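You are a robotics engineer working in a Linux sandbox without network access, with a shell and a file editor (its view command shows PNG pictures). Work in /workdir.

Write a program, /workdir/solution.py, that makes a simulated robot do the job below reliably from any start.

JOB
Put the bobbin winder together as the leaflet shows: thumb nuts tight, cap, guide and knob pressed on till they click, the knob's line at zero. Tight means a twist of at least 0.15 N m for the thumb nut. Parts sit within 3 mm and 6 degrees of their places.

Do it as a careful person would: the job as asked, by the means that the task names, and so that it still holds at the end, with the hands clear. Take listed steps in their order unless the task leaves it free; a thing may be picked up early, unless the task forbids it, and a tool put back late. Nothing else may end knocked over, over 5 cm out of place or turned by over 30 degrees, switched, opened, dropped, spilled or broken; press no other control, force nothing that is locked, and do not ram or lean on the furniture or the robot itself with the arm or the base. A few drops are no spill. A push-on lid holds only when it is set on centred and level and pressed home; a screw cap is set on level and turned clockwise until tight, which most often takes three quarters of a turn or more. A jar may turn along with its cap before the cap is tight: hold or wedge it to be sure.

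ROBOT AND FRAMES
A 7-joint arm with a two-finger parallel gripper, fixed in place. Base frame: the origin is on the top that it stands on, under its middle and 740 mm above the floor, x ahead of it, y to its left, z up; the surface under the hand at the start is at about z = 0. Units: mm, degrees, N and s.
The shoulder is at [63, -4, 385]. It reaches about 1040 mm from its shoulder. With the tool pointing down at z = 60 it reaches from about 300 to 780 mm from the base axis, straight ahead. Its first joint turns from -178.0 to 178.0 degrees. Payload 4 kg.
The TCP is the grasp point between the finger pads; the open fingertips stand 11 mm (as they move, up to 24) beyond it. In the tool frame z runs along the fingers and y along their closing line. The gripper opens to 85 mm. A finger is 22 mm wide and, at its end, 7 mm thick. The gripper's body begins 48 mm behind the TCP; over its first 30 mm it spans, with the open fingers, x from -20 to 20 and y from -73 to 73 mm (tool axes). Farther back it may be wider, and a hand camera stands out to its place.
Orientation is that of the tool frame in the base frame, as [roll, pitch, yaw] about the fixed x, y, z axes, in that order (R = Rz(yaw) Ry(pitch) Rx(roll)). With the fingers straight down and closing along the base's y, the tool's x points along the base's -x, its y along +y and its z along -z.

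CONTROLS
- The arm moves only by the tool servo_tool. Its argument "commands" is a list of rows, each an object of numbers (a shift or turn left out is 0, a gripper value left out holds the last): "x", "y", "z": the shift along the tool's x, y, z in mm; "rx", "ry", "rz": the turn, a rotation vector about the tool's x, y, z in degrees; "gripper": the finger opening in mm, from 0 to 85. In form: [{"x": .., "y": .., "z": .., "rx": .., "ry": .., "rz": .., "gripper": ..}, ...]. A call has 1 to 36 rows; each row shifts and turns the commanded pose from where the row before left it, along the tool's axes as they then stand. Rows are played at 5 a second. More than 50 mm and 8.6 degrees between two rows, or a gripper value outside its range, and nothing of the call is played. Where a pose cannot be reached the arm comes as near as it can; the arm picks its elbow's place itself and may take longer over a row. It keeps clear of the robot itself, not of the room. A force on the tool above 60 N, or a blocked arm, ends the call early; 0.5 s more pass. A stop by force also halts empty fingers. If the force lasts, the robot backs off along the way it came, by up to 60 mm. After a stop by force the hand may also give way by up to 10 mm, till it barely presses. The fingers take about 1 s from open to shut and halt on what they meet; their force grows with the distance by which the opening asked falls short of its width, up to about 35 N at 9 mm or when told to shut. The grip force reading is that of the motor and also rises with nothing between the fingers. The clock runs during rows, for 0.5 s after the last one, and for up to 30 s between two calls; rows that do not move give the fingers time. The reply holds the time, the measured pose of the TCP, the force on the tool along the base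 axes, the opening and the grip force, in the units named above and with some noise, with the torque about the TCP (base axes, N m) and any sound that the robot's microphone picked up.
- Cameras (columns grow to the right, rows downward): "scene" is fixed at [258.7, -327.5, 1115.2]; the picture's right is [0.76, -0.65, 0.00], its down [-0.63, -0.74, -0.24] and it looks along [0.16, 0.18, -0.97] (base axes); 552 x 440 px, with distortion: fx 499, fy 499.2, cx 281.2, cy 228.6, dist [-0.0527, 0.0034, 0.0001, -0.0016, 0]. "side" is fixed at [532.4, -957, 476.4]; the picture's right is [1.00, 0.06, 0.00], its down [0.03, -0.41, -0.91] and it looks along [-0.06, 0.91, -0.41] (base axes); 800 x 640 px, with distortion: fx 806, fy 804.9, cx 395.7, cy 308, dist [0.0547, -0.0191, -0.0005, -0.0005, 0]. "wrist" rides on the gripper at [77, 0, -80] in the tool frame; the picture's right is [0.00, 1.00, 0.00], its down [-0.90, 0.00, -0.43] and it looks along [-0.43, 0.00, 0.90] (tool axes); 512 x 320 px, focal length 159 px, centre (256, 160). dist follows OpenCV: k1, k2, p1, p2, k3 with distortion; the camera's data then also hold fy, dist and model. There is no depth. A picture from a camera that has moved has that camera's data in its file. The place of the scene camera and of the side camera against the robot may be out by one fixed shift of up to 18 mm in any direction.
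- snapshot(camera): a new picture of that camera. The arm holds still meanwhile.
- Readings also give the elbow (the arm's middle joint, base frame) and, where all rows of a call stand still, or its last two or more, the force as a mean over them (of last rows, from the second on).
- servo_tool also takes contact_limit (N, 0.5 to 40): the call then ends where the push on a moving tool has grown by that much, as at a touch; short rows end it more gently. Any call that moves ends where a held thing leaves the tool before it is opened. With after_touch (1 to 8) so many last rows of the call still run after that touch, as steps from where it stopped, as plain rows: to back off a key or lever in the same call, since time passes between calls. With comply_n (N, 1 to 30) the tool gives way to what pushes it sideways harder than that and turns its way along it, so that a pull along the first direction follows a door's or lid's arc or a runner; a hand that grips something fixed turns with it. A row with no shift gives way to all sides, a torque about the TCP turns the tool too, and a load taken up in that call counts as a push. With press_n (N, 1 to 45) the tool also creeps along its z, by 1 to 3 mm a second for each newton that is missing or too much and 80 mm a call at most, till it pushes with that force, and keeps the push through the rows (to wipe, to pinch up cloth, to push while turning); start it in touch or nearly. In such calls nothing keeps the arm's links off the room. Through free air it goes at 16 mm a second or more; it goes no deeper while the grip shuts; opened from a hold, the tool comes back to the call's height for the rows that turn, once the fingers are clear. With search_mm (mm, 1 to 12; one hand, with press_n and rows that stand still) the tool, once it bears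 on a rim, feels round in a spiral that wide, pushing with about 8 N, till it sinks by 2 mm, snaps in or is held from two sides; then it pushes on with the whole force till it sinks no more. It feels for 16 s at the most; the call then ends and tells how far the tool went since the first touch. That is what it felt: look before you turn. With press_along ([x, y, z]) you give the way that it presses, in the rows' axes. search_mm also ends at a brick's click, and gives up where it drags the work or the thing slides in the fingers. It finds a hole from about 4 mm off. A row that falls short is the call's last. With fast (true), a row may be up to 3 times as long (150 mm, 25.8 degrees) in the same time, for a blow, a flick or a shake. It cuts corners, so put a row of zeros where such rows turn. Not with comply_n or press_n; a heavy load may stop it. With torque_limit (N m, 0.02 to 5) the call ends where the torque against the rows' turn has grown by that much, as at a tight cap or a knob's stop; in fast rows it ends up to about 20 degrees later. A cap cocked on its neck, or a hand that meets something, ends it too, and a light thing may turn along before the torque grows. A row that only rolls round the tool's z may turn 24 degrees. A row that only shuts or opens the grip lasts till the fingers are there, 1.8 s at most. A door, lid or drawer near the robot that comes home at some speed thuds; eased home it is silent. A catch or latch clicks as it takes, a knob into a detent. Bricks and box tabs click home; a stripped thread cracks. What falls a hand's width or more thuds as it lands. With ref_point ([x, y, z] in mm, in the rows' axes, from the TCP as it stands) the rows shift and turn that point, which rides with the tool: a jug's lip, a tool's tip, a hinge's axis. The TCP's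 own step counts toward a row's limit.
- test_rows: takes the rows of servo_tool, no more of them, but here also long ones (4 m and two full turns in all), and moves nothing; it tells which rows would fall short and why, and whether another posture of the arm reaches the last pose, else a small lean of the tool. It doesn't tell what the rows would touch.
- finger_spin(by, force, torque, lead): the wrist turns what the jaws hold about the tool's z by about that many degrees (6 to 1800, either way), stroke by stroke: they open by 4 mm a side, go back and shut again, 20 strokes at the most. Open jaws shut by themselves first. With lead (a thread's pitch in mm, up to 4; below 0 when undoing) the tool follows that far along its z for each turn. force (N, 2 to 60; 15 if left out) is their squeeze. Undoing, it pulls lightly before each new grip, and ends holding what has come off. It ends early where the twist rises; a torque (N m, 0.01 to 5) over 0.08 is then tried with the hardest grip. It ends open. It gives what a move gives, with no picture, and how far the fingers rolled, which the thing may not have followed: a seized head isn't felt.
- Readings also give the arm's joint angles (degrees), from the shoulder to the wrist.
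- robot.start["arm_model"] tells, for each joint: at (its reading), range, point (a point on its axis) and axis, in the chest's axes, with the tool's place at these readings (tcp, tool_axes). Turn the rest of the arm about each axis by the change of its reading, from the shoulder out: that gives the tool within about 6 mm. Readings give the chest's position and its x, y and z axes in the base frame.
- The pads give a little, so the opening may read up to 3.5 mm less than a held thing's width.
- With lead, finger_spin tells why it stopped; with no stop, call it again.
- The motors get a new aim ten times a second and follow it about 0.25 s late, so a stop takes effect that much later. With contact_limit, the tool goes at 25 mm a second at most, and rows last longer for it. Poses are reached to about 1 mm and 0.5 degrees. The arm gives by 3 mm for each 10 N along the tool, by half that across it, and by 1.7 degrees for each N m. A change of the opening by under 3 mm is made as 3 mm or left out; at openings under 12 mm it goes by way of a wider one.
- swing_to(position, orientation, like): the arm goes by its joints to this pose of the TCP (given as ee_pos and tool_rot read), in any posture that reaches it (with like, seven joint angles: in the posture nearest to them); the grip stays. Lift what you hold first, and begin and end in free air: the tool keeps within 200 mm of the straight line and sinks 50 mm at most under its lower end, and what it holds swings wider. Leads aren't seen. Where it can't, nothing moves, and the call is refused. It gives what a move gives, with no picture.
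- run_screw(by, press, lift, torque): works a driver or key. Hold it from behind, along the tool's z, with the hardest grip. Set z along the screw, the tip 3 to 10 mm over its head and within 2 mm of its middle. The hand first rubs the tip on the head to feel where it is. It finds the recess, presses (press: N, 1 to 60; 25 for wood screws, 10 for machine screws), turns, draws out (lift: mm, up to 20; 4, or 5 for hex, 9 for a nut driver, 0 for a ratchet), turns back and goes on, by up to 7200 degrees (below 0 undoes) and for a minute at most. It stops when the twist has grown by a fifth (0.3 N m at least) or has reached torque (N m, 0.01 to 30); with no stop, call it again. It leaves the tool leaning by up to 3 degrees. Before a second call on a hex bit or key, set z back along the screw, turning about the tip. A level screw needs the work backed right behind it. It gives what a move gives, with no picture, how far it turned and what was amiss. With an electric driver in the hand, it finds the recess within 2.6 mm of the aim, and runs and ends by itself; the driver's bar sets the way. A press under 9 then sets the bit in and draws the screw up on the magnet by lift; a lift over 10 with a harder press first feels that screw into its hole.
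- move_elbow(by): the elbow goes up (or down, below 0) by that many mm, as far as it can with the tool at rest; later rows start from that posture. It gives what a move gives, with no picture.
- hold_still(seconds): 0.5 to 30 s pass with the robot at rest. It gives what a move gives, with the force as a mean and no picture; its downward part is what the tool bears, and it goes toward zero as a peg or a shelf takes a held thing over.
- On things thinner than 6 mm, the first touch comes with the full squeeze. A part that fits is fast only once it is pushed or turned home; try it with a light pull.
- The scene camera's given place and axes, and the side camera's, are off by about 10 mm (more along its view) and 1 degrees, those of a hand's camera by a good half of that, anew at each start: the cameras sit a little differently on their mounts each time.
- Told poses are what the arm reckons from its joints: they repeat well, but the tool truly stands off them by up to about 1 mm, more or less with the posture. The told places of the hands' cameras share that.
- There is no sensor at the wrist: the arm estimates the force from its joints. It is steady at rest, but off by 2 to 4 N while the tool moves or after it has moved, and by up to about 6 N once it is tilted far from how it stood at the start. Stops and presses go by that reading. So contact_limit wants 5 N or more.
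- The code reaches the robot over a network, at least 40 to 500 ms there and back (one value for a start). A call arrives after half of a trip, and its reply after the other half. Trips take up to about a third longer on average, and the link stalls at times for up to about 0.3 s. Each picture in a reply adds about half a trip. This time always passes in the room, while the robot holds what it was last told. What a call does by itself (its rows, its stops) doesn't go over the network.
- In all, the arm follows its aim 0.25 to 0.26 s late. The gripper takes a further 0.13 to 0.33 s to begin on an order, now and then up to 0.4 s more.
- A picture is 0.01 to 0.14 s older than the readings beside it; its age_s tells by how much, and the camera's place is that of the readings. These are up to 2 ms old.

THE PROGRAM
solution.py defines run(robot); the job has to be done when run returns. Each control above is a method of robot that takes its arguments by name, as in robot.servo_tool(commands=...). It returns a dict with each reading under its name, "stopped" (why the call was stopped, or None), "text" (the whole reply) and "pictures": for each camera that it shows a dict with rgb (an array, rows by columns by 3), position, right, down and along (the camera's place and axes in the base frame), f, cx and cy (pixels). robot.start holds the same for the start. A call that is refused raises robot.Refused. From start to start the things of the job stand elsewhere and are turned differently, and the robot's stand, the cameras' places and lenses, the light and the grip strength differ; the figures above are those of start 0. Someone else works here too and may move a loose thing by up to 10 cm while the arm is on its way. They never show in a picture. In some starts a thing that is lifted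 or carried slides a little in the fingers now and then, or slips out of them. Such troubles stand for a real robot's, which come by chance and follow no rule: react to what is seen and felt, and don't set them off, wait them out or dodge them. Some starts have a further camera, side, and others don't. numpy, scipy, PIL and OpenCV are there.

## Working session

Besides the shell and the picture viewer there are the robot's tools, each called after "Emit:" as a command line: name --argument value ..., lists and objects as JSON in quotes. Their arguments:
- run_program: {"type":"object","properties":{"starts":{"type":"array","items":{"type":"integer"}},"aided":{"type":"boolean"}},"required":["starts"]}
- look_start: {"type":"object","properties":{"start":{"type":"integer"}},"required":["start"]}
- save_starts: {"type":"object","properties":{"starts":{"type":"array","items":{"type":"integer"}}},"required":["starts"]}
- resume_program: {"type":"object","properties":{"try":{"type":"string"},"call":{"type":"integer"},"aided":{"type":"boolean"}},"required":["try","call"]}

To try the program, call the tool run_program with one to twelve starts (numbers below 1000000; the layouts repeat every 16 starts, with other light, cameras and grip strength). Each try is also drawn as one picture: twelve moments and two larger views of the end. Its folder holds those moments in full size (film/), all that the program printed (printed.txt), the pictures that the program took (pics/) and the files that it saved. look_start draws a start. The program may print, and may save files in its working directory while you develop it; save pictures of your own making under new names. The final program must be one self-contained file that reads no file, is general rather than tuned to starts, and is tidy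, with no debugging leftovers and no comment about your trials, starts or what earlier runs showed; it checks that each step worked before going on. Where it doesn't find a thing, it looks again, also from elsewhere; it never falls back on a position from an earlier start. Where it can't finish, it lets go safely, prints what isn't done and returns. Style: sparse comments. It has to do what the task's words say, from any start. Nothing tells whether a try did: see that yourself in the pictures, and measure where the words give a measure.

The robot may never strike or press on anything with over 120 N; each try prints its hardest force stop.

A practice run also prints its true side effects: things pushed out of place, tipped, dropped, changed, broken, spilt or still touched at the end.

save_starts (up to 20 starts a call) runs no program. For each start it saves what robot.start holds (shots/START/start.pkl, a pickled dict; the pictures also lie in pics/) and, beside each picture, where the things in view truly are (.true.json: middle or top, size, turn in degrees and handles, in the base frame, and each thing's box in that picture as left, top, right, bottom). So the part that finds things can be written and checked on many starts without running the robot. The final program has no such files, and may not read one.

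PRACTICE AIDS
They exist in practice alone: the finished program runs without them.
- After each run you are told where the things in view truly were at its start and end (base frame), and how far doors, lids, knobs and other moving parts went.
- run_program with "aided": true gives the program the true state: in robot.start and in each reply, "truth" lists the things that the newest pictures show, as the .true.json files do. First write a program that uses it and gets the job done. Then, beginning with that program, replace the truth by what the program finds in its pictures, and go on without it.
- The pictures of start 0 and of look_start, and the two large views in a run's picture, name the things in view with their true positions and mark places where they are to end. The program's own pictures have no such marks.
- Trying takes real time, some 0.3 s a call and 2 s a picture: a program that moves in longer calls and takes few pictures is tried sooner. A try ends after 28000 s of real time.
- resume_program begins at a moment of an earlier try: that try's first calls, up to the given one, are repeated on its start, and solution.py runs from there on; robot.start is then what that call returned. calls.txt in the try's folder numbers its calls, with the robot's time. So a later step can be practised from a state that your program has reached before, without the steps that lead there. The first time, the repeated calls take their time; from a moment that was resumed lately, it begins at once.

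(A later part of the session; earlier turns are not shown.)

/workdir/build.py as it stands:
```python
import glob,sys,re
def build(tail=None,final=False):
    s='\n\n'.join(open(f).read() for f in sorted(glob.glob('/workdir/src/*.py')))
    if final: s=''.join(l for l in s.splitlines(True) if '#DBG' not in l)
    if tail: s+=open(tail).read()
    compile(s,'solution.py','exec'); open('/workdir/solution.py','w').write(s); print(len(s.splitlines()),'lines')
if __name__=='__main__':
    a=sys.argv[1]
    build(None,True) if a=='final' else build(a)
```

```bash
cd /workdir; cat src/j_job.py
```

```text
# ---------------------------------------------------------------- the work

SQUASH = 8.0
TRIES = 30


class Grasp:
    """A part between the fingers; hold is its pose in the tool's frame."""

    def __init__(self, hand, part, hold, width):
        self.hand, self.part, self.kind, self.width = hand, part, part.kind, width
        self.shape = part.kind.shape
        if part.kind.soft and width > 0.8 * part.kind.width:
            self.shape, hold = SQUEEZED_PAD, hold @ frame(yaw=heading(hold[1]) - 90)
        self.hold = self.taken = hold

    @property
    def pose(self):
        return self.hand.tool @ self.hold

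    def has_gone(self, stopped):
        if self.kind.soft:
            return self.hand.reply['gripper_force'] < 0.6
        return 'left the tool' in str(stopped) or self.hand.gap < 0.5 * self.width

    def measure(self, view, others=()):
        """Finds how the part now sits: as it was taken, unless its outline is no longer there.

        One picture tells little about distance, so a part that has slid is sought along gravity.
        """
        kind, shape, tool = self.kind, self.shape, view.tool
        before = tool @ self.taken
        sight = apply(before, kind.centre) - view.eye
        across = np.cross(tool[:3, 1], sight) / norm(sight)
        down = np.cross(tool[:3, 1], np.cross(tool[:3, 1], UP))
        slide = down / norm(down) if abs(down @ across) > 0.3 else across
        pivot = np.clip(apply(inv(self.taken), [0, 0, fingertip(self.width) - 4]), *kind.core_range)

        def fitted(pose, way, swing):
            axes = np.c_[way, tool[:3, 1], np.cross(way, tool[:3, 1])]
            pose = refine([view], shape, pose, (0.7, 0.5, 0.1, 0.2, swing, 0.3), axes=axes, pivot=pivot)[0]
            return pose, outer_agreement(view, shape, pose)

        pose, quality = fitted(before, across, 0.3)
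        hinge = frame(apply(before, pivot), tool[:3, :3])
        shifts = np.arange(-12, 14.1, 0.7)[:, None] * slide
        swung = [best_shift([view], shape, hinge @ frame(rotation=turn([0, angle, 0])) @ inv(hinge) @ before, shifts)
                 for angle in range(-32, 33, 4)]
        fits = [fitted(guess, slide, 2) for guess, _ in sorted(swung, key=lambda guess: -guess[1])[:4]]
        fits.append(fitted(best_shift([view], shape, before, shifts)[0], slide, 0.3))
        slid, better = max(fits, key=lambda fit: fit[1] - 0.015 * min(apart(before, fit[0])[1], 10))
        off = lambda p: np.r_[(apply(p, pivot) - apply(before, pivot)) @ tool[:3, :3], turn_of(inv(tool) @ p @ inv(self.taken))[1]].round(1)  #DBG
        print('   measure', round(quality, 2), off(pose), '|', round(better, 2), off(slid), 'SLID' * bool(quality < 0.5 and better > 0.6 and better > quality + 0.25), truth_of(JOB[0], kind, before))  #DBG
        if quality < 0.5 and better > 0.6 and better > quality + 0.25:
            pose, quality, self.taken = slid, better, inv(tool) @ slid
        if kind.lined:
            spin = frame(yaw=heading((inv(pose) @ by_its_line([view], pose, others))[:, 0]))
            pose, self.taken = pose @ spin, self.taken @ spin
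        self.hold = inv(tool) @ pose
        if kind.soft and quality * colour_match(view, kind, pose) < 0.1:
            raise Lost('the part is no longer seen between the fingers')
        return quality


class Job:
    """Takes the parts one by one and fits them."""

    def __init__(self, robot):
        self.hand, self.bench = Hand(robot), Bench()
        self.scout = Scout(self.hand, self.bench)
        self.grasp, self.way_out, self.opening = None, [], 85.0

    def go(self, move):
        """Swings to where a move begins."""
        load = self.grasp and (self.grasp.kind.shape, self.grasp.hold)
        try:
            self.hand.travel(move.there[0][0], move.joints, self.scout.space(), load)
        except NoWay:
            self.scout.dead_ends.append(move.tool)
            raise

    def withdraw(self):
        way, self.way_out = self.way_out, []
        if way:
            self.hand.glide(*between(self.hand.aim, way[0], 10, np.inf)[:2], *way)

    def plan(self, part, method, *arguments):
        plans = (method(Planner(self.scout, part, fine), *arguments) for fine in (False, True))
        return next(filter(None, plans), None)

    def reach_for(self, step):
        """Brings the open hand over a part for this step; returns the part and how to take it."""
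        hand, bench = self.hand, self.bench
        for attempt in range(6):
            if not bench.candidates():
                raise Trouble('it is not where it was seen')
            plans = ((part, self.plan(part, Planner.pick, step)) for part in bench.candidates())
            part, pick = next((plan for plan in plans if plan[1]), (bench.candidates()[0], None))
            planned = part.pose
            if pick is None and attempt and part.on == 'nothing' and not part.stirred:
                self.draw_out(part)
            if part.on == 'pin' and (pick is None or part.stirred):
                part.stirred = True
                break
            if pick is None or part.stirred:
                views = self.scout.close_views(part, 3)
                (bench.settle if part.on == 'nothing' else bench.review)(part, views)
                bench.scan(views)
                continue
            print(step.kind.name, 't', hand.reply['time'], part.on, part.centre.round(), 'lean', lean_of(part.pose).round(), 'tilt', np.degrees(np.arcsin(pick.tool[2, 0])).round(), 'cost', round(pick.cost, 1), 'stage' * (pick.stance is not None))  #DBG
            hand.grip(pick.opening)
            self.go(pick)
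            views = [hand.look()]
            bench.review(part, views)
            bench.scan(views)
            if part in bench.candidates() and not part.stirred:
                if np.less(apart(planned, part.pose, part.kind.centre), (8, 12)).all():
                    return part, pick.carried(part.pose @ inv(planned))
        raise Trouble('there is no way to take it')

    def draw_out(self, part):
        """Drags a part away from what keeps the fingers from it."""
        hand, move = self.hand, self.plan(part, Planner.drag)
        print('   drag', move and (move.back[0][1] - move.tool)[:3, 3].round(), move and move.tool[2, :3].round(2))  #DBG
        if move is None:
            return
        hand.grip(0)
        self.go(move)
        start, end, clear = move.back[0]
        self.way_out, self.opening, part.stirred = [move.there[0][0]], 0, True
        hand.glide(backed(start, 8), step=5, contact_limit=8)
        if apart(hand.tool, start)[0] < 10:
            hand.glide(start, step=1.5, contact_limit=6)
            hand.press_down(7, 0.6)
            rows = rows_through([start, *between(start, end, 3, 6)])
            hand.call('servo_tool', commands=rows, press_n=7, press_along=(-start[2, :3]).tolist())
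            part.put(shifted(part.pose, 0.8 * (end - start)[:3, 3]), 'nothing')
            self.way_out = [shifted(hand.tool, 8 * UP), clear]
        self.withdraw()
        hand.grip(60)

    def take(self, part, pick):
        hand, kind, planned = self.hand, part.kind, part.pose
        self.way_out, self.opening = [pick.there[0][0]], pick.opening
        part.misses, part.stirred = part.misses + 1, part.on == 'pin'
        self.scout.dead_ends.append(pick.tool)
        views = [hand.view]
        if hand.glide(backed(pick.tool, BACK_OFF - 10), backed(pick.tool, 4), step=5, contact_limit=8):
            raise Trouble('the fingers met something')
        views.append(hand.look())
        others = self.bench.things(part)
        score, pose = refit(views, kind, planned, others, 4 if part.on == 'nothing' else 0, (2, 2, 0.6, 0, 0, 4))
        near = refine(views[1:], kind.shape, pose, (0.3, 0.3, 0, 0, 0, 0), others)[1]
        print('   near', round(near, 2), (pose[:3, 3] - planned[:3, 3]).round(1), pose[2, 3].round(1), truth_of(self, kind, pose))  #DBG
        if near < 0.3 and (part.misses < 3 or Part(part.options).kind is not kind):
            part.stirred = part.on != 'rack'
            raise Trouble('the part has moved')
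        if not kind.flips and part.on == 'nothing' and part.misses < 3:
            part.stirred = judge(views, kind, kind.flipped(pose), others)[0] > score + 0.08
            if part.stirred:
                raise Trouble('the part lies the other way round')
        pick = pick.carried(pose @ inv(planned))
        hand.glide(pick.tool, step=1.5, contact_limit=8)
        # The fingers ride over a thin ring that lies flat, unless they are held down.
        if part.flat:
            hand.press_down(12, 1.6)
            hand.grip(pick.width - 5)
        hand.grip(pick.width - SQUASH if kind.soft else 0)
        if kind.soft:
            hand.calm_fingers()
        hold = inv(hand.tool) @ pick.pose
        if part.flat:
            hand.glide(shifted(hand.tool, 0.5 * max(hand.reply['contact_force'][2], 0) * UP), step=2)
        slack = hand.reply['gripper_force'] < 3 and not kind.soft
        if slack or not -3.8 - SQUASH * kind.soft < hand.gap - pick.width < 3:
            raise Trouble('the part is not between the fingers')
        part.misses, part.stirred = part.misses - 1, False
        part.put(pick.pose, 'hand')
        self.grasp = Grasp(hand, part, shifted(hold, [0, -apply(hold, kind.shape.middle)[1], 0]), pick.width)
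        hand.holding, self.way_out = self.grasp, pick.back[0][1:]

    def let_go(self, pose, on):
        hand = self.hand
        self.grasp.part.put(pose, on)
        self.grasp, self.way_out = None, [backed(hand.tool, BACK_OFF)]
        hand.grip(self.opening)
        self.withdraw()

    def set_down(self, step, stance):
        hand, grasp = self.hand, self.grasp
        place = self.plan(grasp.part, Planner.staging, step, grasp.hold, grasp.width, stance)
        if place is None:
            raise Trouble('there is no place to set it down')
        self.go(place)
        grasp.measure(hand.look())
        self.opening = place.opening
        hand.glide(shifted(place.pose, 8 * UP) @ inv(grasp.hold), step=5, contact_limit=8)
        hand.glide(shifted(place.pose, -2 * UP) @ inv(grasp.hold), step=1, contact_limit=6)
        grasp.part.stirred = stance[2, 2] < 0.7 or lean_of(grasp.part.pose) > 10
        self.let_go(grasp.kind.resting(place.pose[:3, :3], apply(grasp.pose, grasp.kind.centre) * [1, 1, 0]), 'nothing')

    def sight(self, step):
        """Measures the held part and its seat in one picture; returns the pose of the seat."""
        view, grasp, bench = self.hand.look(), self.grasp, self.bench
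        grasp.measure(view, bench.fixtures())
        held = [(grasp.kind.shape, grasp.pose)]
        bench.track_housing([view], held)
        return bench.housing @ step.seat

    def hover(self, step):
        """Brings the held part over its pin; returns the move that fits it."""
        grasp = self.grasp
        for _ in range(4):
            hold, housing = grasp.hold, self.bench.housing
            place = self.plan(grasp.part, Planner.fitting, step, hold, grasp.width)
            if place is None:
                break
            try:
                self.go(place)
            except NoWay:
                continue
            self.sight(step)
            changes = np.array([apart(hold, grasp.hold), apart(housing, self.bench.housing)])
            if (changes < [4, 5]).all():
                return place
        raise Trouble('the part cannot be fitted as it is held')

    def height(self):
        """How high the foot of the held part is over that of the housing."""
        return self.grasp.pose[2, 3] - self.bench.housing[2, 3]

    def in_line(self, step, pose, height):
        """The pose on the step's pin, at this height, that is turned most like the given one."""
        seat, period = self.bench.housing @ step.seat, step.kind.period
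        yaw = heading((inv(seat) @ pose)[:, 0])
        return seat @ frame((height - step.height) * UP, yaw=round(yaw / period) * period if period else yaw)

    def lower(self, height, step, force):
        return self.hand.glide(shifted(self.hand.aim, (height - self.height()) * UP), step=step, contact_limit=force)

    def thread(self, step):
        """Gets the held part on to its pin, or into its socket; returns how low the fingers may take it."""
        hand, grasp, kind = self.hand, self.grasp, step.kind
        place = self.hover(step)
        lowest = step.height + (inv(self.bench.housing @ step.seat) @ place.pose)[2, 3]
        self.opening = place.opening

        def at(height):
            return self.in_line(step, place.pose, height) @ frame(yaw=twist) @ inv(grasp.hold)

        for twist in np.array([0, 2.5, -2.5, 0, 5, -5]) * kind.square:
            hand.glide(at(step.entry + 9), step=5, contact_limit=8)
            self.sight(step)
            self.way_out = [at(step.entry + HOVER)]
            err = turn([0, 0, np.random.rand() * 360]) @ [AIM_ERROR, 0, 0]; at0 = at; at = lambda h: shifted(at0(h), err)  #DBG
            hand.glide(at(step.entry + 6), at(step.entry + 3), step=3, contact_limit=8)
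            stopped = hand.glide(at(step.threaded - 1.5), step=1.5, contact_limit=6)
            at = at0  #DBG
            print('   enter', twist, 'BLOCKED' * bool(stopped), round(self.height() - step.entry, 1), 'off', (inv(self.bench.housing @ step.seat) @ grasp.pose)[:2, 3].round(1), 'F', hand.reply['contact_force'])  #DBG
            if kind.soft and self.height() < step.entry - 1.5:
                return lowest
            if self.height() > max(step.threaded, step.entry - 5) and not kind.soft:
                hand.press_down(8, 1, search_mm=4)
                print('   felt', round(self.height() - step.entry, 1), 'off', (inv(self.bench.housing @ step.seat) @ grasp.pose)[:2, 3].round(1), hand.reply['stopped'], hand.reply['text'].splitlines()[-2:])  #DBG
            if self.height() < step.threaded + 0.5:
                return lowest
            hand.glide(shifted(hand.tool, (step.entry + 9 - self.height()) * UP), step=4)
        raise Trouble('the part does not go on')

    def seat(self, step, lowest):
        """Takes a threaded part down as far as it goes freely."""
        if step.kind.soft:
            # Squeezed felt binds on the pin; eased, it slides down by itself.
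            self.hand.grip(self.grasp.width - SQUASH + 3.2)
            self.lower(max(self.height() - 8, lowest), 2, 8)
            return False
        if self.height() > lowest + 4:
            self.lower(lowest + 3, 4, 10)
        if self.height() > lowest + 5:
            self.hand.press_down(10, 1, search_mm=2)
        if self.height() > lowest:
            self.lower(lowest - 1, 1, 6)
        quality = self.grasp.measure(self.hand.look())
        off = (inv(self.bench.housing @ step.seat) @ self.grasp.pose)[:3, 3]
        print('   down', round(self.height(), 1), 'want', round(lowest, 1), off.round(1), round(quality, 2))  #DBG
        return step.height - 2.5 < self.height() < lowest + 2.5 and norm(off[:2]) < 3 and quality > 0.35

    def press_home(self):
        """Presses the held part on till it clicks; returns whether it has."""
        hand = self.hand
        for force in (20, 30, 40):
            if not hand.clicked and not self.bench.fast:
                hand.press_down(force, 3)
                print('   press', force, hand.clicked, self.grasp.pose[2, 3].round(1))  #DBG
        hand.glide(shifted(hand.tool, 0.08 * max(hand.reply['contact_force'][2], 0) * UP), step=1)
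        return hand.clicked or self.bench.fast

    def tighten(self):
        """Spins the held nut down; returns whether it has taken the twist."""
        hand = self.hand
        hand.holding = None
        for _ in range(6):
            stopped = hand.call('finger_spin', by=900, force=15, torque=0.25, lead=1.0)
            print('   spun', stopped, hand.tool[:3, 3], [l for l in hand.reply['text'].splitlines() if 'rolled' in l])  #DBG
            if stopped:
                return 'torque asked' in stopped
        return False

    def advance(self, step):
        """Takes the part for this step and brings it one stage on."""
        hand, bench = self.hand, self.bench
        part, pick = self.reach_for(step)
        on_pin, hand.clicked, lowest = part.on == 'pin', False, step.height
        self.take(part, pick)
        if not on_pin:
            bench.fast = False
            if hand.glide(self.way_out[0], step=4, contact_limit=15):
                raise Trouble('the part does not come away')
            self.withdraw()
            self.grasp.measure(hand.look())
            self.scout.dead_ends.pop()
            if pick.stance is not None:
                return self.set_down(step, pick.stance)
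            lowest = self.thread(step)
        elif step.fit != 'screw':
            self.sight(step)
            aligned = self.in_line(step, self.grasp.pose, self.height())
            hand.glide(aligned @ inv(self.grasp.hold), step=1, contact_limit=12)
        if step.fit == 'loose':
            bench.fast = self.seat(step, lowest)
        elif step.fit == 'click':
            bench.fast = self.press_home()
        elif on_pin:
            bench.fast = self.tighten()
        else:
            self.lower(step.entry - 8, 1, 6)
        self.let_go(part.pose if step.fit == 'screw' and on_pin else self.grasp.pose, 'pin')
        part.stirred, views = True, [hand.look()]
        bench.track_housing(views)
        bench.inspect(part, views, glance=True)

    def recover(self, trouble):
        """Gets the hand empty and into free air."""
        hand, bench, grasp = self.hand, self.bench, self.grasp
        if isinstance(trouble, Lost):
            bench.parts.remove(grasp.part)
            self.grasp, below = None, grasp.pose[:3, 3] * [1, 1, 0]
            self.withdraw()
            hand.grip(60)
            hand.wait(2)
            bench.scan([hand.look()])
            self.scout.search(below)
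        elif grasp:
            self.withdraw()
            self.set_down(bench.steps[0], np.eye(3) if grasp.pose[2, 2] > 0.7 else grasp.pose[:3, :3])
            grasp.part.stirred = True
        else:
            hand.grip(self.opening)
            self.withdraw()

    def do_next(self):
        bench, trouble, searches = self.bench, None, 0
        for _ in range(TRIES):
            part = next(iter(bench.candidates()), None)
            checkpoint(self) if trouble is None else None  #DBG
            try:
                if trouble:
                    trouble = self.recover(trouble)
                elif part and part.on == 'pin' and part.stirred:
                    bench.inspect(part, self.scout.close_views(part, 3))
                elif part:
                    self.advance(bench.steps[0])
                elif (searches := searches + 1) < 6:
                    self.scout.search()
            except Trouble as error:
                print('   TROUBLE', self.hand.reply['time'], error)  #DBG
                trouble = error
            if not trouble and bench.tick_off():
                return
        raise trouble or Trouble('it does not go home' if bench.candidates() else 'it was not found')

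    def assemble(self):
        if not self.bench.surveyed:
            self.scout.survey()
            self.scout.search()
            self.bench.surveyed = True
        while self.bench.steps:
            self.do_next()

    def retire(self):
        """Puts down what may still be held and takes the hand clear."""
        hand = self.hand
        hand.holding = None
        if self.grasp:
            hand.glide(shifted(hand.tool, -self.grasp.pose[2, 3] * UP), step=5, contact_limit=6)
            self.let_go(self.grasp.pose, 'nothing')
        hand.grip(self.opening)
        self.withdraw()
        hand.glide(shifted(hand.tool, 60 * UP), step=10, contact_limit=10)


def run(robot):
    job = Job(robot)
    try:
        job.assemble()
    except (Trouble, robot.Refused) as trouble:
        print(f'Stopped: {trouble}.')
    job.retire()
    left = [step.kind.name for step in job.bench.steps]
    print(f'Not done: {", ".join(left)}.' if left else 'The bobbin winder is assembled.')
```

```bash
cd /workdir; sed -n 228,262p runs/036_start124/log.txt; echo ...; awk 'NR>262' runs/036_start124/log.txt | grep -v "drag None\|settled\|leaning" | cut -c1-200 | head -150
```

```text
   tick [-0.1 -0.1 -0. ] 0.3
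   tick [-0.1 -0.1 -0. ] 0.3
knob t 1473.4 nothing [-56. 230.   8.] lean 0.0 tilt 60.0 cost 2.3 stage
   review {'spring': 0.0, 'collar': 0.01, 'bobbin': 0.0, 'guide': 0.01, 'knob': 0.0} [-52.2 226.    8.1]
   gone knob [-56. 230.   8.]
   TROUBLE 1491.6 it is not where it was seen
   new knob 0.34 [351. 321.  14.] 90.0
   leaning 0.04 51
   settled 0.04 (array([354., 307.,  14.]), np.float64(90.0))  3
   TROUBLE 1560.1 it is not where it was seen
   new knob 0.36 [296. 371.  14.] 90.0
   leaning 0.05 130
   settled 0.05 (array([298., 374.,  14.]), np.float64(90.0))  3
   TROUBLE 1721.4 it is not where it was seen
   gone holder [ 84. 379.  21.]
   new holder 0.75 [ 61. 470.  21.] 0.0
   new knob 0.46 [-40. 165.   8.] 0.0
   new knob 0.61 [357. 566.   8.] 0.0
   leaning 0.04 48
   settled 0.02 (array([355., 550.,  14.]), np.float64(90.0))  3
   leaning 0.0 15
   settled 0.0 (array([-40., 165.,   8.]), np.float64(0.0))  1
   TROUBLE 1832.4 it is not where it was seen
   new pad 0.34 [270. 654.   4.] 0.0
   gone pad [270. 654.   4.]
   new knob 0.47 [343. 551.   8.] 0.0
   leaning 0.06 94
   settled 0.04 (array([336., 541.,  14.]), np.float64(90.0))  3
   TROUBLE 1935.7 it is not where it was seen
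   new pad 0.42 [257. 635.   4.] 0.0
   gone pad [257. 635.   4.]
   new knob 0.51 [-40. 165.   8.] 0.0
   leaning 0.46 10
   settled 0.5 (array([-40., 165.,   8.]), np.float64(0.0))  1
   drag None None
...
   TROUBLE 2037.3 there is no way to take it
   TROUBLE 2072.4 there is no way to take it
   TROUBLE 2107.8 there is no way to take it
   TROUBLE 2141.0 there is no way to take it
   TROUBLE 2176.6 there is no way to take it
   TROUBLE 2209.7 there is no way to take it
   TROUBLE 2246.0 there is no way to take it
   TROUBLE 2281.6 there is no way to take it
END there is no way to take it
pad t 2289.8 nothing [241.  54.   4.] lean 0.0 tilt -30.0 cost 0.6 
   review {'pad': 0.76} [240.5  54.1   3.6]
   near 0.67 [0.1 0.2 0.6] -0.0 
   measure 0.64 [-0.1  0.2 -0.1  0.5] | 0.65 [-0.1  0.2 -0.1  0.5]  
   measure 0.64 [-0.2  0.2 -0.1  0.2] | 0.65 [-0.1  0.2 -0.2  0.2]  
   track 20 0 0.86 [0.6 0.1 0. ] -0.03
   measure 0.56 [-0.2  0.2 -0.1  0.1] | 0.61 [0.1 0.3 0.1 1.1]  
   track 20 0 0.85 [0.  0.4 0.3] -0.01
   enter 0.0 BLOCKED -3.6 off [-1.   0.2] F [0.4, -1.7, -3.0]
   track 20 0 0.82 [-0.2 -0.  -0.1] -0.07
   on pin 0.8 [ 0.1 -0.4 -0.2] | 0.79 [ 0.2 -0.5 -0.1] 2.0 False 
   on pin 0.73 [ 0.6 -0.2 -0.5] | 0.76 [ 0.5 -0.3 -0.4] 1.0 False 
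   tick [ 0.6 -0.2 -0.5] 0.1
holder t 2413.9 nothing [ 60. 469.  21.] lean 0.0 tilt -30.0 cost 1.2 
   review {'holder': 0.76} [ 60.4 470.2  20.6]
   near 0.67 [-0.2  0.7  0. ] -0.1 
   measure 0.69 [-0.2 -0.  -0.2  0. ] | 0.71 [-0.2 -0.1 -0.2 -0. ]  
   measure 0.81 [-0.2 -0.2 -0.1 -0.1] | 0.81 [-0.1 -0.2 -0.2 -0.1]  
   track 20 0 0.79 [ 0.3 -0.1 -0. ] -0.09
   measure 0.87 [-0.1 -0.3 -0.1 -0.1] | 0.89 [-0.1 -0.3 -0.1 -0.8]  
   track 20 0 0.76 [-0.2 -0.1  0.1] -0.01
   enter 0.0 BLOCKED -2.4 off [0.2 0. ] F [0.6, -0.4, -1.6]
   felt -55.1 off [0.2 2.4] None ['chest position: [0.0, 0.1, 385.0]', 'chest axes: [[1.0, 0.0, 0.0001], [0.0, 1.0, 0.0], [-0.0001, 0.0, 1.0]]']
   measure 0.71 [-0.9 -0.1 -0.7 -0. ] | 0.7 [-0.7 -0.  -1.2 -0.1]  
   down 62.9 want 62.9 [-0.   2.7 -0.1] 0.71
   track 20 0 0.82 [-0.5  0.4 -0.1] 0.14
   on pin 0.9 [-0.  -0.1 -0.3] | 0.89 [-0.3 -0.1 -0.3] 1.0 True 
   tick [-0.  -0.1 -0.3] 0.0
   tick [-0.  -0.1 -0.3] 0.0
cone t 2516.1 nothing [280. 479.  44.] lean 0.0 tilt 0.0 cost 0.0 
   review {'cone': 0.17} [279.6 483.3  44.6]
cone t 2547.9 nothing [296. 517.  44.] lean 0.0 tilt 10.0 cost 0.1 
   review {'cone': 0.61} [291.7 513.1  44.1]
   near 0.64 [-0.3 -0.8  1.5] 0.9 
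   measure 0.71 [-0.1 -0.4 -0.1 -0.1] | 0.71 [ 0.1 -0.4 -0.4 -0.2]  
   measure 0.65 [ 0.1 -0.3  0.1 -0.3] | 0.65 [-0.1 -0.3  0.6 -0.2]  
   track 20 0 0.85 [ 0.6 -0.4  0.1] -0.07
   measure 0.64 [ 0.1 -0.3  0.1 -0.4] | 0.65 [-0.1 -0.3  0.4 -0.4]  
   track 20 0 0.83 [-0.3 -0.2  0.2] 0.01
   enter 0.0  -5.8 off [ 0.1 -0.4] F [-0.1, -1.1, -0.5]
   measure 0.63 [ 0.4 -0.3  0.3 -0.1] | 0.67 [-0.2 -0.2  1.1  0. ]  
   down 63.3 want 62.8 [-0.1 -0.7  0.3] 0.63
   track 20 0 0.84 [0.1 0.1 0.1] -0.07
   on pin 0.68 [-0.2 -0.4  1.1] | 0.77 [1.4 0.1 0.2] 1.0 True 
   tick [-0.2 -0.4  1.1] 0.1
   tick [-0.2 -0.4  1.1] 0.1
mast t 2653.9 rack [173. 373.  88.] lean 0.0 tilt 0.0 cost 0.0 
   track 6 0 0.02 [ 1.4  1.3 -0.1] -0.25
   track 6 16 0.14 [-4.8 -8.   0. ] -2.07
   track 6 120 0.07 [144.9  92.2   0. ] -26.01
   review {'mast': 0.01} [169.2 371.8  88.5]
   near 0.07 [-0.1  0.   0.1] 13.6 
   TROUBLE 2674.8 the part has moved
mast t 2680.2 rack [169. 372.  89.] lean 0.0 tilt 0.0 cost 0.1 
   track 6 0 0.08 [ 0.2  0.  -0. ] -0.12
   track 6 16 0.17 [-10.4  -9.2  -0. ] -0.95
   track 6 120 0.29 [-60.1 106.4   0. ] -2.05
   review {'mast': 0.03} [169.3 371.9  88.5]
   near 0.05 [ 0.1 -0.2 -0. ] 13.5 
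   TROUBLE 2695.4 the part has moved
mast t 2700.8 rack [169. 372.  89.] lean 0.0 tilt 0.0 cost 0.1 
   track 6 0 0.07 [-0.3 -0.2 -0. ] 0.08
   track 6 16 0.13 [-12.1 -11.9  -0. ] 0.89
   track 6 120 0.17 [ 52.2 -79.8  -0. ] -6.99
   review {'mast': 0.02} [170.5 373.1  88.5]
   track 6 0 0.05 [ 0.1 -0.1  0.2] -0.56
   track 6 16 0.1 [-14.    2.6  -0.2] -0.67
   track 6 120 0.15 [151.   78.1   0.1] -25.91
   review {'mast': 0.02} [171.6 374.6  88.5]
   TROUBLE 2733.5 it is not where it was seen
   track 20 0 0.82 [-0.1  0.7 -0.2] 0.04
   on pin 0.11 [-0.  -0.3 -0.7] | 0.24 [-1.8 -1.5 16.8] 15.0 False 
   hint mast 0.36 [ 478. -129.   59.]
   hint mast 0.34 [498. -73.  59.]
   track 6 0 0.04 [ 0.8  0.7 -0.2] 0.13
   track 6 16 0.11 [ -7.1 -11.6  -0.3] -0.55
   track 6 120 0.21 [97.1 29.5  0.1] -0.26
   review {'mast': 0.03} [176.  373.   88.5]
   track 20 0 0.81 [0.1 0.  0.2] -0.05
   on pin 0.13 [ 0.1 -0.3 -0.9] | 0.24 [-2.   0.5 17.1] 15.0 False 
   hint mast 0.31 [ 402. -115.  129.]
   track 6 0 0.04 [ 0.6  0.7 -0.1] 0.06
   track 6 16 0.11 [ -2.8 -16.4  -0.1] -0.59
   track 6 120 0.21 [97.1 27.8  0.2] -0.13
   review {'mast': 0.01} [173.3 374.9  88.5]
   track 20 0 0.77 [-0.1 -0.  -0. ] 0.03
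   on pin 0.13 [-0.   0.3  0.2] | 0.26 [ 0.2 -0.8 14.9] 15.0 False 
   hint mast 0.32 [478.  47.  60.]
   hint mast 0.32 [ 393. -109.  129.]
   track 6 0 0.04 [ 0.5  0.3 -0.2] 0.05
   track 6 16 0.1 [ -6.4 -13.1  -0. ] -0.43
   track 6 120 0.21 [86.7 39.9  0.1] -0.32
   review {'mast': 0.01} [173.1 374.5  88.5]
   track 20 0 0.79 [-0.2 -0.1  0. ] -0.1
   on pin 0.14 [ 0.   0.2 -0.5] | 0.23 [ 2.  -0.3  0.5] 8.0 False 
   hint mast 0.31 [401. -61. 129.]
   track 6 0 0.03 [ 0.4  0.8 -0. ] -0.19
   track 6 16 0.08 [-9.  -4.3 -0.1] -2.37
   track 6 120 0.13 [157.6  71.7  -0. ] -26.95
   review {'mast': 0.01} [172.5 372.4  88.5]
   TROUBLE 4418.4 the arm was stopped on its way: the force on the tool passed its limit at 67 N (the readings are from after the stop); the commanded pose is now the measured one
END it was not found
```

```bash
cd /workdir; cat tail_dev.py; cat dv.sh; cat show.py; cat tc.sh
```

```text
import pickle,os,glob,time,traceback
np.set_printoptions(precision=2,suppress=True,linewidth=200)
AIM_ERROR=0.0; RESUME_T=None
DROP_P=0.0; DROP_KINDS=None; SKIP=True; DICE=np.random.default_rng(); DROPPED=set()
def maybe_drop(hand,joints):
    if not hand.holding or not JOB: return
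    n=len(STEPS)-len(JOB[0].bench.steps); kind=STEPS[n].kind
    if n in DROPPED or DROP_KINDS and kind.name not in DROP_KINDS or DICE.random()>DROP_P: return
    DROPPED.add(n); q=hand.joints+(joints-hand.joints)*DICE.uniform(0.02,0.8); hand.swing(q)
    way=hand.arm.forward(joints[None])[0][0][:3,3]-hand.tool[:3,3]; way=way/norm(way)*min(12,norm(way)/5)
    rows=rows_through([shifted(hand.tool,way*i) for i in range(5)]); rows[0]['gripper']=float(min(85,hand.gap+8))
    print('   DROP',kind.name,'from',hand.holding.pose[:3,3].round()); hand.holding=None
    hand.call('servo_tool',commands=rows); raise Lost('dropped on purpose')
LOG=[]; JOB=[]; CALLS=open('trace.txt','w')
def trace(hand,name,a):
    r=hand.reply; extra={k:v for k,v in a.items() if k not in('commands','position','orientation','like')}
    head=[l for l in r['text'].splitlines() if not l.startswith(('time:','ee_pos','tool_rot','contact_force','moment','finger_gap','gripper_force','joint angles','elbow','chest','joints allow','mean force','stopped'))]
    print(r['time'],name,len(a.get('commands',[])),extra,r['ee_pos'],'F',r['contact_force'],'M',r['moment'],'gap',r['finger_gap'],r['gripper_force'],str(r['stopped'])[:90],head,np.round(hand.joints).astype(int).tolist() if name=='swing_to' else '',file=CALLS,flush=True)
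NAMES=dict(base='tension base',washer='felt washer',disc='tension disc',spring='tension spring',nut='thumb nut',collar='drive collar',bobbin='empty bobbin',lever='stop lever',pad='felt pad',holder='cone holder',cone='quilting thread cone',mast='square mast',bar='eyelet bar',cap='cap',guide='guide',knob='knob')
def truth_of(job,kind,pose):
    th=LOG[-1]['truth'] or []
    if isinstance(th,dict): th=th.get('things',[])
    c=apply(pose,kind.shape.middle); L=[t for t in th if NAMES[kind.name] in t['name'] and 'centre' in t and norm(np.subtract(t['centre'],c))<30]
    if not L: return ''
    t=min(L,key=lambda t:norm(np.subtract(t['centre'],c)))
    return f"T{(job.hand.tool[:3,:3].T@np.subtract(t['centre'],c)).round(1)} tilt {t['tilt']}/{lean_of(pose):.0f}"
def keep(hand,reply):
    j=JOB[0]; picture=reply['pictures']['wrist']
    LOG.append(dict(truth=reply.get('truth'),taken=None if j.grasp is None else j.grasp.taken,picture=picture,tool=hand.tool,gap=hand.gap,time=hand.reply['time'],step=len(STEPS)-len(j.bench.steps),hold=None if j.grasp is None else j.grasp.hold))
def state_of(job):
    b=job.bench
    return dict(start=job.start0,time=job.hand.reply['time'],mount=job.hand.mount,camera=job.hand.camera,joints=job.hand.joints,tool=job.hand.tool,wood=job.hand.wood,home=job.scout.home,outline=b.outline,housing=b.housing,leaflet=b.leaflet,rack=b.rack,
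      parts=[({k.name:v for k,v in p.options.items()},p.on,p.kind.name,b.fast) for p in b.parts],mounted=[(k.name,p) for k,p in b.mounted],done=len(STEPS)-len(b.steps))
def checkpoint(job):
    job.hand.wait(); s=state_of(job); pickle.dump(s,open(f"state_{s['time']:07.1f}.pkl",'wb'))
def restore(robot):
    t=RESUME_T or robot.start['time']; folder=open('/workdir/resume.txt').read().strip()
    f=min(glob.glob(f'/workdir/runs/{folder}/state_*.pkl'),key=lambda f:abs(float(f[-11:-4])-t)); s=pickle.load(open(f,'rb')); print('resume',f,t)
    class R: start=s['start']
    job=Job(R); h,b=job.hand,job.bench; h.robot=robot; h.note(robot.start); h.aim=h.tool; h.mount=s['mount']; h.view.pose=h.view.told@h.mount; job.start0=s['start']
    fill(job,s); return job
def fill(job,s):
    b=job.bench; b.outline,b.housing,b.leaflet,b.rack=s['outline'],s['housing'],s['leaflet'],s['rack']
    for o,r,n,fast in s['parts']:
        p=Part({KINDS[k]:v for k,v in o.items()},r); p.kind=KINDS[n]; b.fast=b.fast or fast; b.parts.append(p)
    b.mounted=[(KINDS[k],p) for k,p in s['mounted']]; b.steps=STEPS[s['done']:]; b.surveyed=True
def run(robot):
    if robot.start['time']>0: job=restore(robot)
    else: job=Job(robot); job.start0=dict(robot.start)
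    JOB.append(job); keep(job.hand,job.start0)
    import builtins; out=open('log.txt','w'); quiet=builtins.print
    def both(*a,**k):
        if 'file' in k: return quiet(*a,**k)
        quiet(*a,file=out,flush=True)
        if not str(a[0]).startswith('   ') and (not LOUD or 0): pass
    LOUD=False; globals()['print']=both
    while job.bench.steps:
        try: job.assemble()
        except Trouble as e:
            s=job.bench.steps[0]; print('END',e); quiet('END',s.kind.name,e)
            if not SKIP or not job.bench.surveyed: break
            job.retire(); n=len(STEPS)-len(job.bench.steps)
            b=job.bench
            while b.steps and np.allclose(b.steps[0].seat[:2,3],s.seat[:2,3]):
                p=b.share_out()[0]; b.steps.pop(0)
                if p: b.parts.remove(p); b.mounted.append((p.kind,inv(b.housing)@p.pose))
        except Exception: print(traceback.format_exc()); quiet(traceback.format_exc()[-600:]); break
    job.retire()
    quiet('left',len(job.bench.steps),'cpu',round(time.process_time()))
    pickle.dump((LOG,state_of(job)),open('views.pkl','wb'))
DRAG_P=0.0; DRAGGED=set()
_reach=Job.reach_for
def reach_for(self,step):
    n=len(self.bench.steps); c=self.bench.candidates()
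    if c and c[0].on=='nothing' and n in {len(STEPS)-d for d in DROPPED} and n not in DRAGGED and DICE.random()<DRAG_P:
        DRAGGED.add(n); part=c[0]; self.bench.settle(part,self.scout.close_views(part,3))
        if part in self.bench.parts: print('   DRAGTEST',part.kind.name,part.centre.round(),lean_of(part.pose).round()); self.draw_out(part)
    return _reach(self,step)
Job.reach_for=reach_for
#!/bin/bash
# dv.sh 'python settings' : dev build with overrides
cd /workdir; python build.py tail_dev.py; echo "$1" >> solution.py
"""python show.py RUN t0 t1 [scale] [cols] [crop]: montage of wrist pictures of a run between two times"""
import sys,pickle,glob,numpy as np,cv2
run=glob.glob(f'/workdir/runs/{sys.argv[1]}')[0]; LOG,state=pickle.load(open(run+'/views.pkl','rb'))
t0,t1=float(sys.argv[2]),float(sys.argv[3]); sc=float(sys.argv[4]) if len(sys.argv)>4 else 1; cols=int(sys.argv[5]) if len(sys.argv)>5 else 3
crop=int(sys.argv[6]) if len(sys.argv)>6 else 0
ims=[]
for e in LOG:
    if t0<=e['time']<=t1:
        im=np.asarray(e['picture']['rgb'])[...,2::-1].copy()
        if crop: im=im[max(0,195-crop):195+crop,256-crop:256+crop]
        im=cv2.resize(im,None,fx=sc,fy=sc,interpolation=cv2.INTER_CUBIC)
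        cv2.putText(im,f"{e['time']:.0f} g{e['gap']:.0f}",(3,14),0,.5,(0,255,255),1); ims.append(im)
while len(ims)%cols: ims.append(ims[0]*0)
cv2.imwrite('/workdir/v/show.png',np.vstack([np.hstack(ims[i:i+cols]) for i in range(0,len(ims),cols)])); print(len(ims))
#!/bin/bash
# tc.sh RUN t0 t1
awk -v a=$2 -v b=$3 '$1>=a && $1<=b' /workdir/runs/$1/trace.txt | grep -v hold_still | sed "s/M \[[^]]*\]//; s/servo_tool//; s/'contact_limit'/cl/; s/; the commanded pose[^[]*//; s/the force on the tool changed by as much as was asked/FORCE/; s/None \[\]//; s/'press_along': \[[^]]*\]//; s/stopped in //" | cut -c1-${4:-140}
```

```bash
cd /workdir; python show.py 036_start124 1380 1740 0.75 4; ./tc.sh 036_start124 1440 1740 200 | head -70; ls runs/036_start124/film
```

```text
32
1442.4  7 {cl: 6} [409.5, -34.3, 90.5] F [0.7, -1.2, 1.0]  gap 14.9 38.0 row 7: FORCE; the commanded pos [] 
1460.5  5 {'press_n': 8, , 'search_mm': 4} [409.7, -34.0, 82.8] F [-0.8, 0.1, 7.3]  gap 14.9 38.0 None ['the tool went since the first touch: [0.1, 0.1, -0.6]'] 
1464.5  15 {'press_n': 20, } [410.2, -33.8, 81.6] F [-3.2, -1.1, 22.3]  gap 14.9 37.9 None ['heard: snap'] 
1465.9  2 {} [410.2, -33.8, 81.6] F [-2.9, -0.3, 17.2]  gap 14.9 38.0  
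1467.7  1 {} [410.2, -33.8, 81.5] F [-0.8, -2.0, -0.2]  gap 26.5 0.0  
1469.7  5 {} [380.0, -80.5, 127.6] F [1.3, -1.4, -1.0]  gap 26.5 0.1  
1475.4  1 {} [380.1, -80.4, 127.4] F [1.0, -1.6, -0.8]  gap 43.2 0.0  
1477.7 swing_to 0 {} [379.5, -79.4, 198.3] F [-0.1, -2.1, -1.2]  gap 43.5 0.0  [-48, 37, 7, 130, -62, 55, -15]
1482.9 swing_to 0 {} [246.3, 243.7, 215.1] F [0.6, -1.4, -1.0]  gap 43.2 0.0  [6, 48, -11, 112, -36, 69, 66]
1488.1 swing_to 0 {} [-7.7, 285.3, 210.6] F [-0.9, 0.8, -1.8]  gap 43.2 0.0  [60, 58, -28, 95, -9, 82, 147]
1490.2 swing_to 0 {} [-7.4, 285.1, 60.6] F [-1.2, 0.4, -0.7]  gap 43.2 0.0  [59, 78, -30, 89, 1, 71, 146]
1494.3  1 {} [-7.5, 285.0, 60.5] F [-1.1, 0.4, -0.5]  gap 26.5 0.0  
1498.0 swing_to 0 {} [-7.3, 284.9, 131.3] F [-1.3, 0.6, -1.6]  gap 26.5 0.0  [60, 68, -29, 93, -4, 75, 147]
1501.0 swing_to 0 {} [305.3, 331.1, 155.0] F [-1.8, 0.0, 0.0]  gap 26.5 0.1  [36, 38, -1, 114, -37, 37, 128]
1506.0 swing_to 0 {} [305.1, 331.8, 305.7] F [-0.5, -0.3, -1.0]  gap 26.5 0.0  [36, 21, -2, 105, -25, 59, 110]
1509.2 swing_to 0 {} [566.8, 147.6, 235.0] F [-0.2, -2.1, -0.9]  gap 26.5 0.1  [-9, 32, -16, 112, -46, 20, 92]
1512.3 swing_to 0 {} [502.0, -263.5, 154.5] F [-0.9, -0.5, 0.3]  gap 26.5 0.1  [-54, 42, -32, 121, -68, -21, 75]
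1517.3 swing_to 0 {} [801.7, -145.5, 341.2] F [-1.0, -2.6, 0.2]  gap 26.5 0.1  [-28, 43, -31, 94, -50, -23, 67]
1519.3 swing_to 0 {} [769.5, -128.0, 154.4] F [-0.3, -2.2, 0.4]  gap 26.5 0.1  [-28, 58, -30, 94, -47, -23, 64]
1526.2 swing_to 0 {} [296.3, -105.8, 216.6] F [0.4, -1.2, -0.5]  gap 26.5 0.0  [-23, 10, 2, 140, -2, 24, 2]
1528.0 swing_to 0 {} [248.2, -83.7, 154.8] F [-1.1, -0.8, 0.3]  gap 26.5 0.1  [-23, 26, 2, 140, -1, 24, 2]
1532.4 swing_to 0 {} [296.3, -104.1, 216.0] F [-1.1, -0.1, -0.9]  gap 26.5 0.0  [-23, 10, 2, 140, -1, 24, 2]
1536.2 swing_to 0 {} [304.9, 331.8, 154.9] F [0.9, -3.1, -1.0]  gap 26.5 0.0  [33, 36, -27, 139, -37, -25, 40]
1544.5 swing_to 0 {} [350.0, 296.7, 101.9] F [-1.6, -1.3, -0.3]  gap 26.5 0.0  [26, 44, -1, 125, -86, 26, -22]
1550.1 swing_to 0 {} [311.7, 388.4, 110.0] F [0.3, -1.1, -0.4]  gap 26.5 0.2  [35, 53, -1, 98, -44, 51, -13]
1553.4 swing_to 0 {} [372.5, 330.7, 101.8] F [-1.7, -0.7, -0.7]  gap 26.5 0.1  [45, 61, 0, 71, -3, 76, -4]
1558.7 swing_to 0 {} [344.9, 344.3, 101.9] F [0.0, -2.4, -1.0]  gap 26.5 0.1  [65, 54, -1, 92, 29, 55, 33]
1569.0  1 {} [345.2, 343.9, 101.7] F [0.0, -2.5, -0.9]  gap 26.5 0.1  
1574.2 swing_to 0 {} [381.1, 419.1, 357.2] F [-0.7, -0.9, -0.3]  gap 26.5 0.0  [63, 24, -3, 92, 30, 56, 33]
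1578.2 swing_to 0 {} [598.8, 275.5, 328.9] F [-0.4, -2.2, 1.0]  gap 26.5 0.0  [8, 26, -16, 102, -26, 19, 61]
1582.1 swing_to 0 {} [575.7, -293.8, 297.2] F [0.1, -2.3, 0.1]  gap 26.5 0.1  [-46, 28, -26, 113, -80, -17, 88]
1584.0 swing_to 0 {} [548.0, -261.4, 155.1] F [-1.5, -2.3, 0.8]  gap 26.5 0.0  [-46, 43, -25, 113, -82, -16, 89]
1589.4 swing_to 0 {} [548.6, 124.6, 197.8] F [-0.2, -1.2, 0.0]  gap 26.5 0.2  [-8, 33, -14, 118, -55, 13, 105]
1592.4 swing_to 0 {} [269.6, 277.0, 225.0] F [-0.3, -1.0, 0.2]  gap 26.5 0.1  [34, 23, 1, 122, -33, 43, 125]
1594.1 swing_to 0 {} [269.2, 276.7, 154.5] F [0.3, -0.1, 0.0]  gap 26.5 0.1  [31, 34, -3, 125, -41, 31, 136]
1599.8 swing_to 0 {} [406.0, 54.4, 190.0] F [-1.0, -0.9, -0.3]  gap 26.5 0.2  [-11, 29, -1, 124, -38, 37, 132]
1602.9 swing_to 0 {} [343.1, -200.6, 225.5] F [0.8, -0.4, 0.3]  gap 26.5 0.1  [-55, 24, 0, 122, -32, 43, 124]
1604.7 swing_to 0 {} [343.2, -200.5, 154.4] F [-0.9, -0.7, 0.2]  gap 26.5 0.1  [-56, 34, -2, 125, -42, 32, 138]
1609.1 swing_to 0 {} [370.1, -240.4, 247.3] F [0.1, -1.1, -1.0]  gap 26.5 0.0  [-57, 19, -3, 125, -42, 32, 137]
1613.2 swing_to 0 {} [809.5, -124.3, 155.0] F [-1.3, -1.9, 0.6]  gap 26.5 0.1  [-27, 61, -32, 86, -60, -21, 80]
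1617.9 swing_to 0 {} [840.0, -140.2, 350.7] F [-0.2, -2.1, -1.2]  gap 26.5 0.1  [-26, 46, -30, 86, -61, -20, 79]
1621.7 swing_to 0 {} [375.3, 395.2, 395.0] F [1.5, -2.3, 1.0]  gap 26.5 0.0  [32, 8, -30, 132, -49, -23, 53]
1624.1 swing_to 0 {} [325.4, 364.1, 154.7] F [-0.4, -2.0, 0.3]  gap 26.5 0.1  [32, 38, -29, 132, -46, -23, 51]
1629.4 swing_to 0 {} [454.6, 42.8, 196.8] F [-0.8, -1.3, -0.6]  gap 26.5 0.0  [-1, 27, -26, 137, -79, -30, 27]
1632.3 swing_to 0 {} [277.8, -199.9, 225.7] F [-0.3, -0.5, -0.7]  gap 26.5 0.1  [-38, 18, -28, 142, -113, -39, 5]
1634.1 swing_to 0 {} [237.8, -168.0, 154.8] F [-1.2, -1.6, 0.3]  gap 26.5 0.0  [-37, 33, -28, 142, -113, -39, 5]
1639.3 swing_to 0 {} [330.5, -36.6, 189.4] F [-1.4, -2.7, -0.2]  gap 26.5 0.0  [-2, 25, -28, 141, -114, -39, 6]
1641.9 swing_to 0 {} [322.5, 137.1, 226.0] F [-1.1, -2.0, 0.3]  gap 26.5 0.0  [31, 18, -30, 141, -113, -40, 5]
1643.7 swing_to 0 {} [278.1, 110.4, 154.9] F [-1.0, -0.7, -0.2]  gap 26.5 0.1  [32, 33, -28, 142, -114, -39, 6]
1650.6 swing_to 0 {} [257.6, 381.5, 241.7] F [1.0, -2.6, -0.6]  gap 26.5 0.1  [49, 18, -15, 134, -75, -3, 69]
1655.3 swing_to 0 {} [106.4, 412.2, 349.5] F [-0.2, -1.9, -1.8]  gap 26.5 0.0  [61, 4, -7, 125, -42, 32, 138]
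1657.8 swing_to 0 {} [78.8, 347.0, 154.8] F [0.6, -0.7, 0.6]  gap 26.5 0.1  [64, 34, -5, 125, -40, 31, 136]
1662.8 swing_to 0 {} [78.9, 347.0, 224.9] F [-0.1, -0.3, -1.3]  gap 26.5 0.1  [66, 24, -1, 122, -32, 43, 125]
1666.0 swing_to 0 {} [462.7, 322.9, 310.1] F [-0.8, -1.2, -1.3]  gap 26.5 0.2  [22, 33, -2, 84, -26, 66, 107]
1669.2 swing_to 0 {} [662.3, -88.4, 404.5] F [-0.2, -0.8, -0.2]  gap 26.5 0.1  [-18, 42, 3, 48, -24, 90, 92]
1671.6 swing_to 0 {} [709.5, -94.9, 154.2] F [0.0, -2.1, 0.2]  gap 26.5 0.1  [-19, 61, 0, 56, -24, 65, 101]
1676.3 swing_to 0 {} [593.0, -78.2, 305.8] F [0.1, -1.3, -0.5]  gap 26.5 0.1  [-22, 36, -2, 79, -22, 68, 101]
1678.9 swing_to 0 {} [471.6, -44.2, 199.5] F [1.1, -1.6, 0.2]  gap 26.5 0.0  [-34, 34, -15, 110, -23, 42, 114]
1681.4 swing_to 0 {} [303.7, 11.5, 155.0] F [1.8, -2.6, -0.2]  gap 26.5 0.1  [-47, 33, -30, 142, -22, 15, 125]
1687.0 swing_to 0 {} [468.1, -219.8, 339.7] F [-0.7, -1.5, -0.6]  gap 26.5 0.1  [-43, 17, -1, 106, -29, 49, 116]
1688.9 swing_to 0 {} [448.2, -201.2, 225.3] F [0.7, -1.1, 0.4]  gap 26.5 0.0  [-44, 31, -1, 106, -29, 48, 116]
1694.3 swing_to 0 {} [485.1, 111.6, 260.0] F [-0.5, -1.5, -0.1]  gap 26.5 0.0  [-3, 28, -3, 104, -26, 53, 112]
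1697.4 swing_to 0 {} [301.4, 365.5, 295.4] F [1.3, -1.3, -0.6]  gap 26.5 0.0  [41, 25, 0, 101, -25, 59, 109]
1699.0 swing_to 0 {} [301.7, 365.0, 224.2] F [0.8, 0.0, 0.4]  gap 26.5 0.0  [43, 32, 3, 106, -32, 49, 118]
1708.7 swing_to 0 {} [289.9, 404.3, 122.0] F [-2.7, 1.4, 36.1]  gap 26.5 0.0  [72, 53, -2, 86, 23, 60, 33]
1714.6 swing_to 0 {} [321.9, 387.7, 121.7] F [-1.3, -1.5, 38.0]  gap 29.7 6.0  [52, 59, 0, 72, -6, 75, -8]
1719.9 swing_to 0 {} [309.4, 351.4, 101.4] F [0.5, 0.7, -0.3]  gap 26.5 0.1  [35, 49, -1, 108, -44, 40, -37]
1730.3  1 {} [309.8, 351.4, 101.5] F [0.5, 0.6, -0.4]  gap 26.5 0.0  
1735.2 swing_to 0 {} [304.2, 344.4, 351.9] F [1.3, -0.1, -1.1]  gap 26.5 0.1  [34, 22, 0, 97, -29, 71, -63]
1739.2 swing_to 0 {} [481.8, -314.8, 154.9] F [0.9, 0.2, -1.7]  gap 26.5 0.1  [-24, 47, 1, 91, 30, 48, -113]
00_0s.png
01_81s.png
02_169s.png
03_347s.png
04_668s.png
05_1006s.png
06_1622s.png
07_2214s.png
08_2878s.png
09_3360s.png
10_3933s.png
11_4455s.png
```

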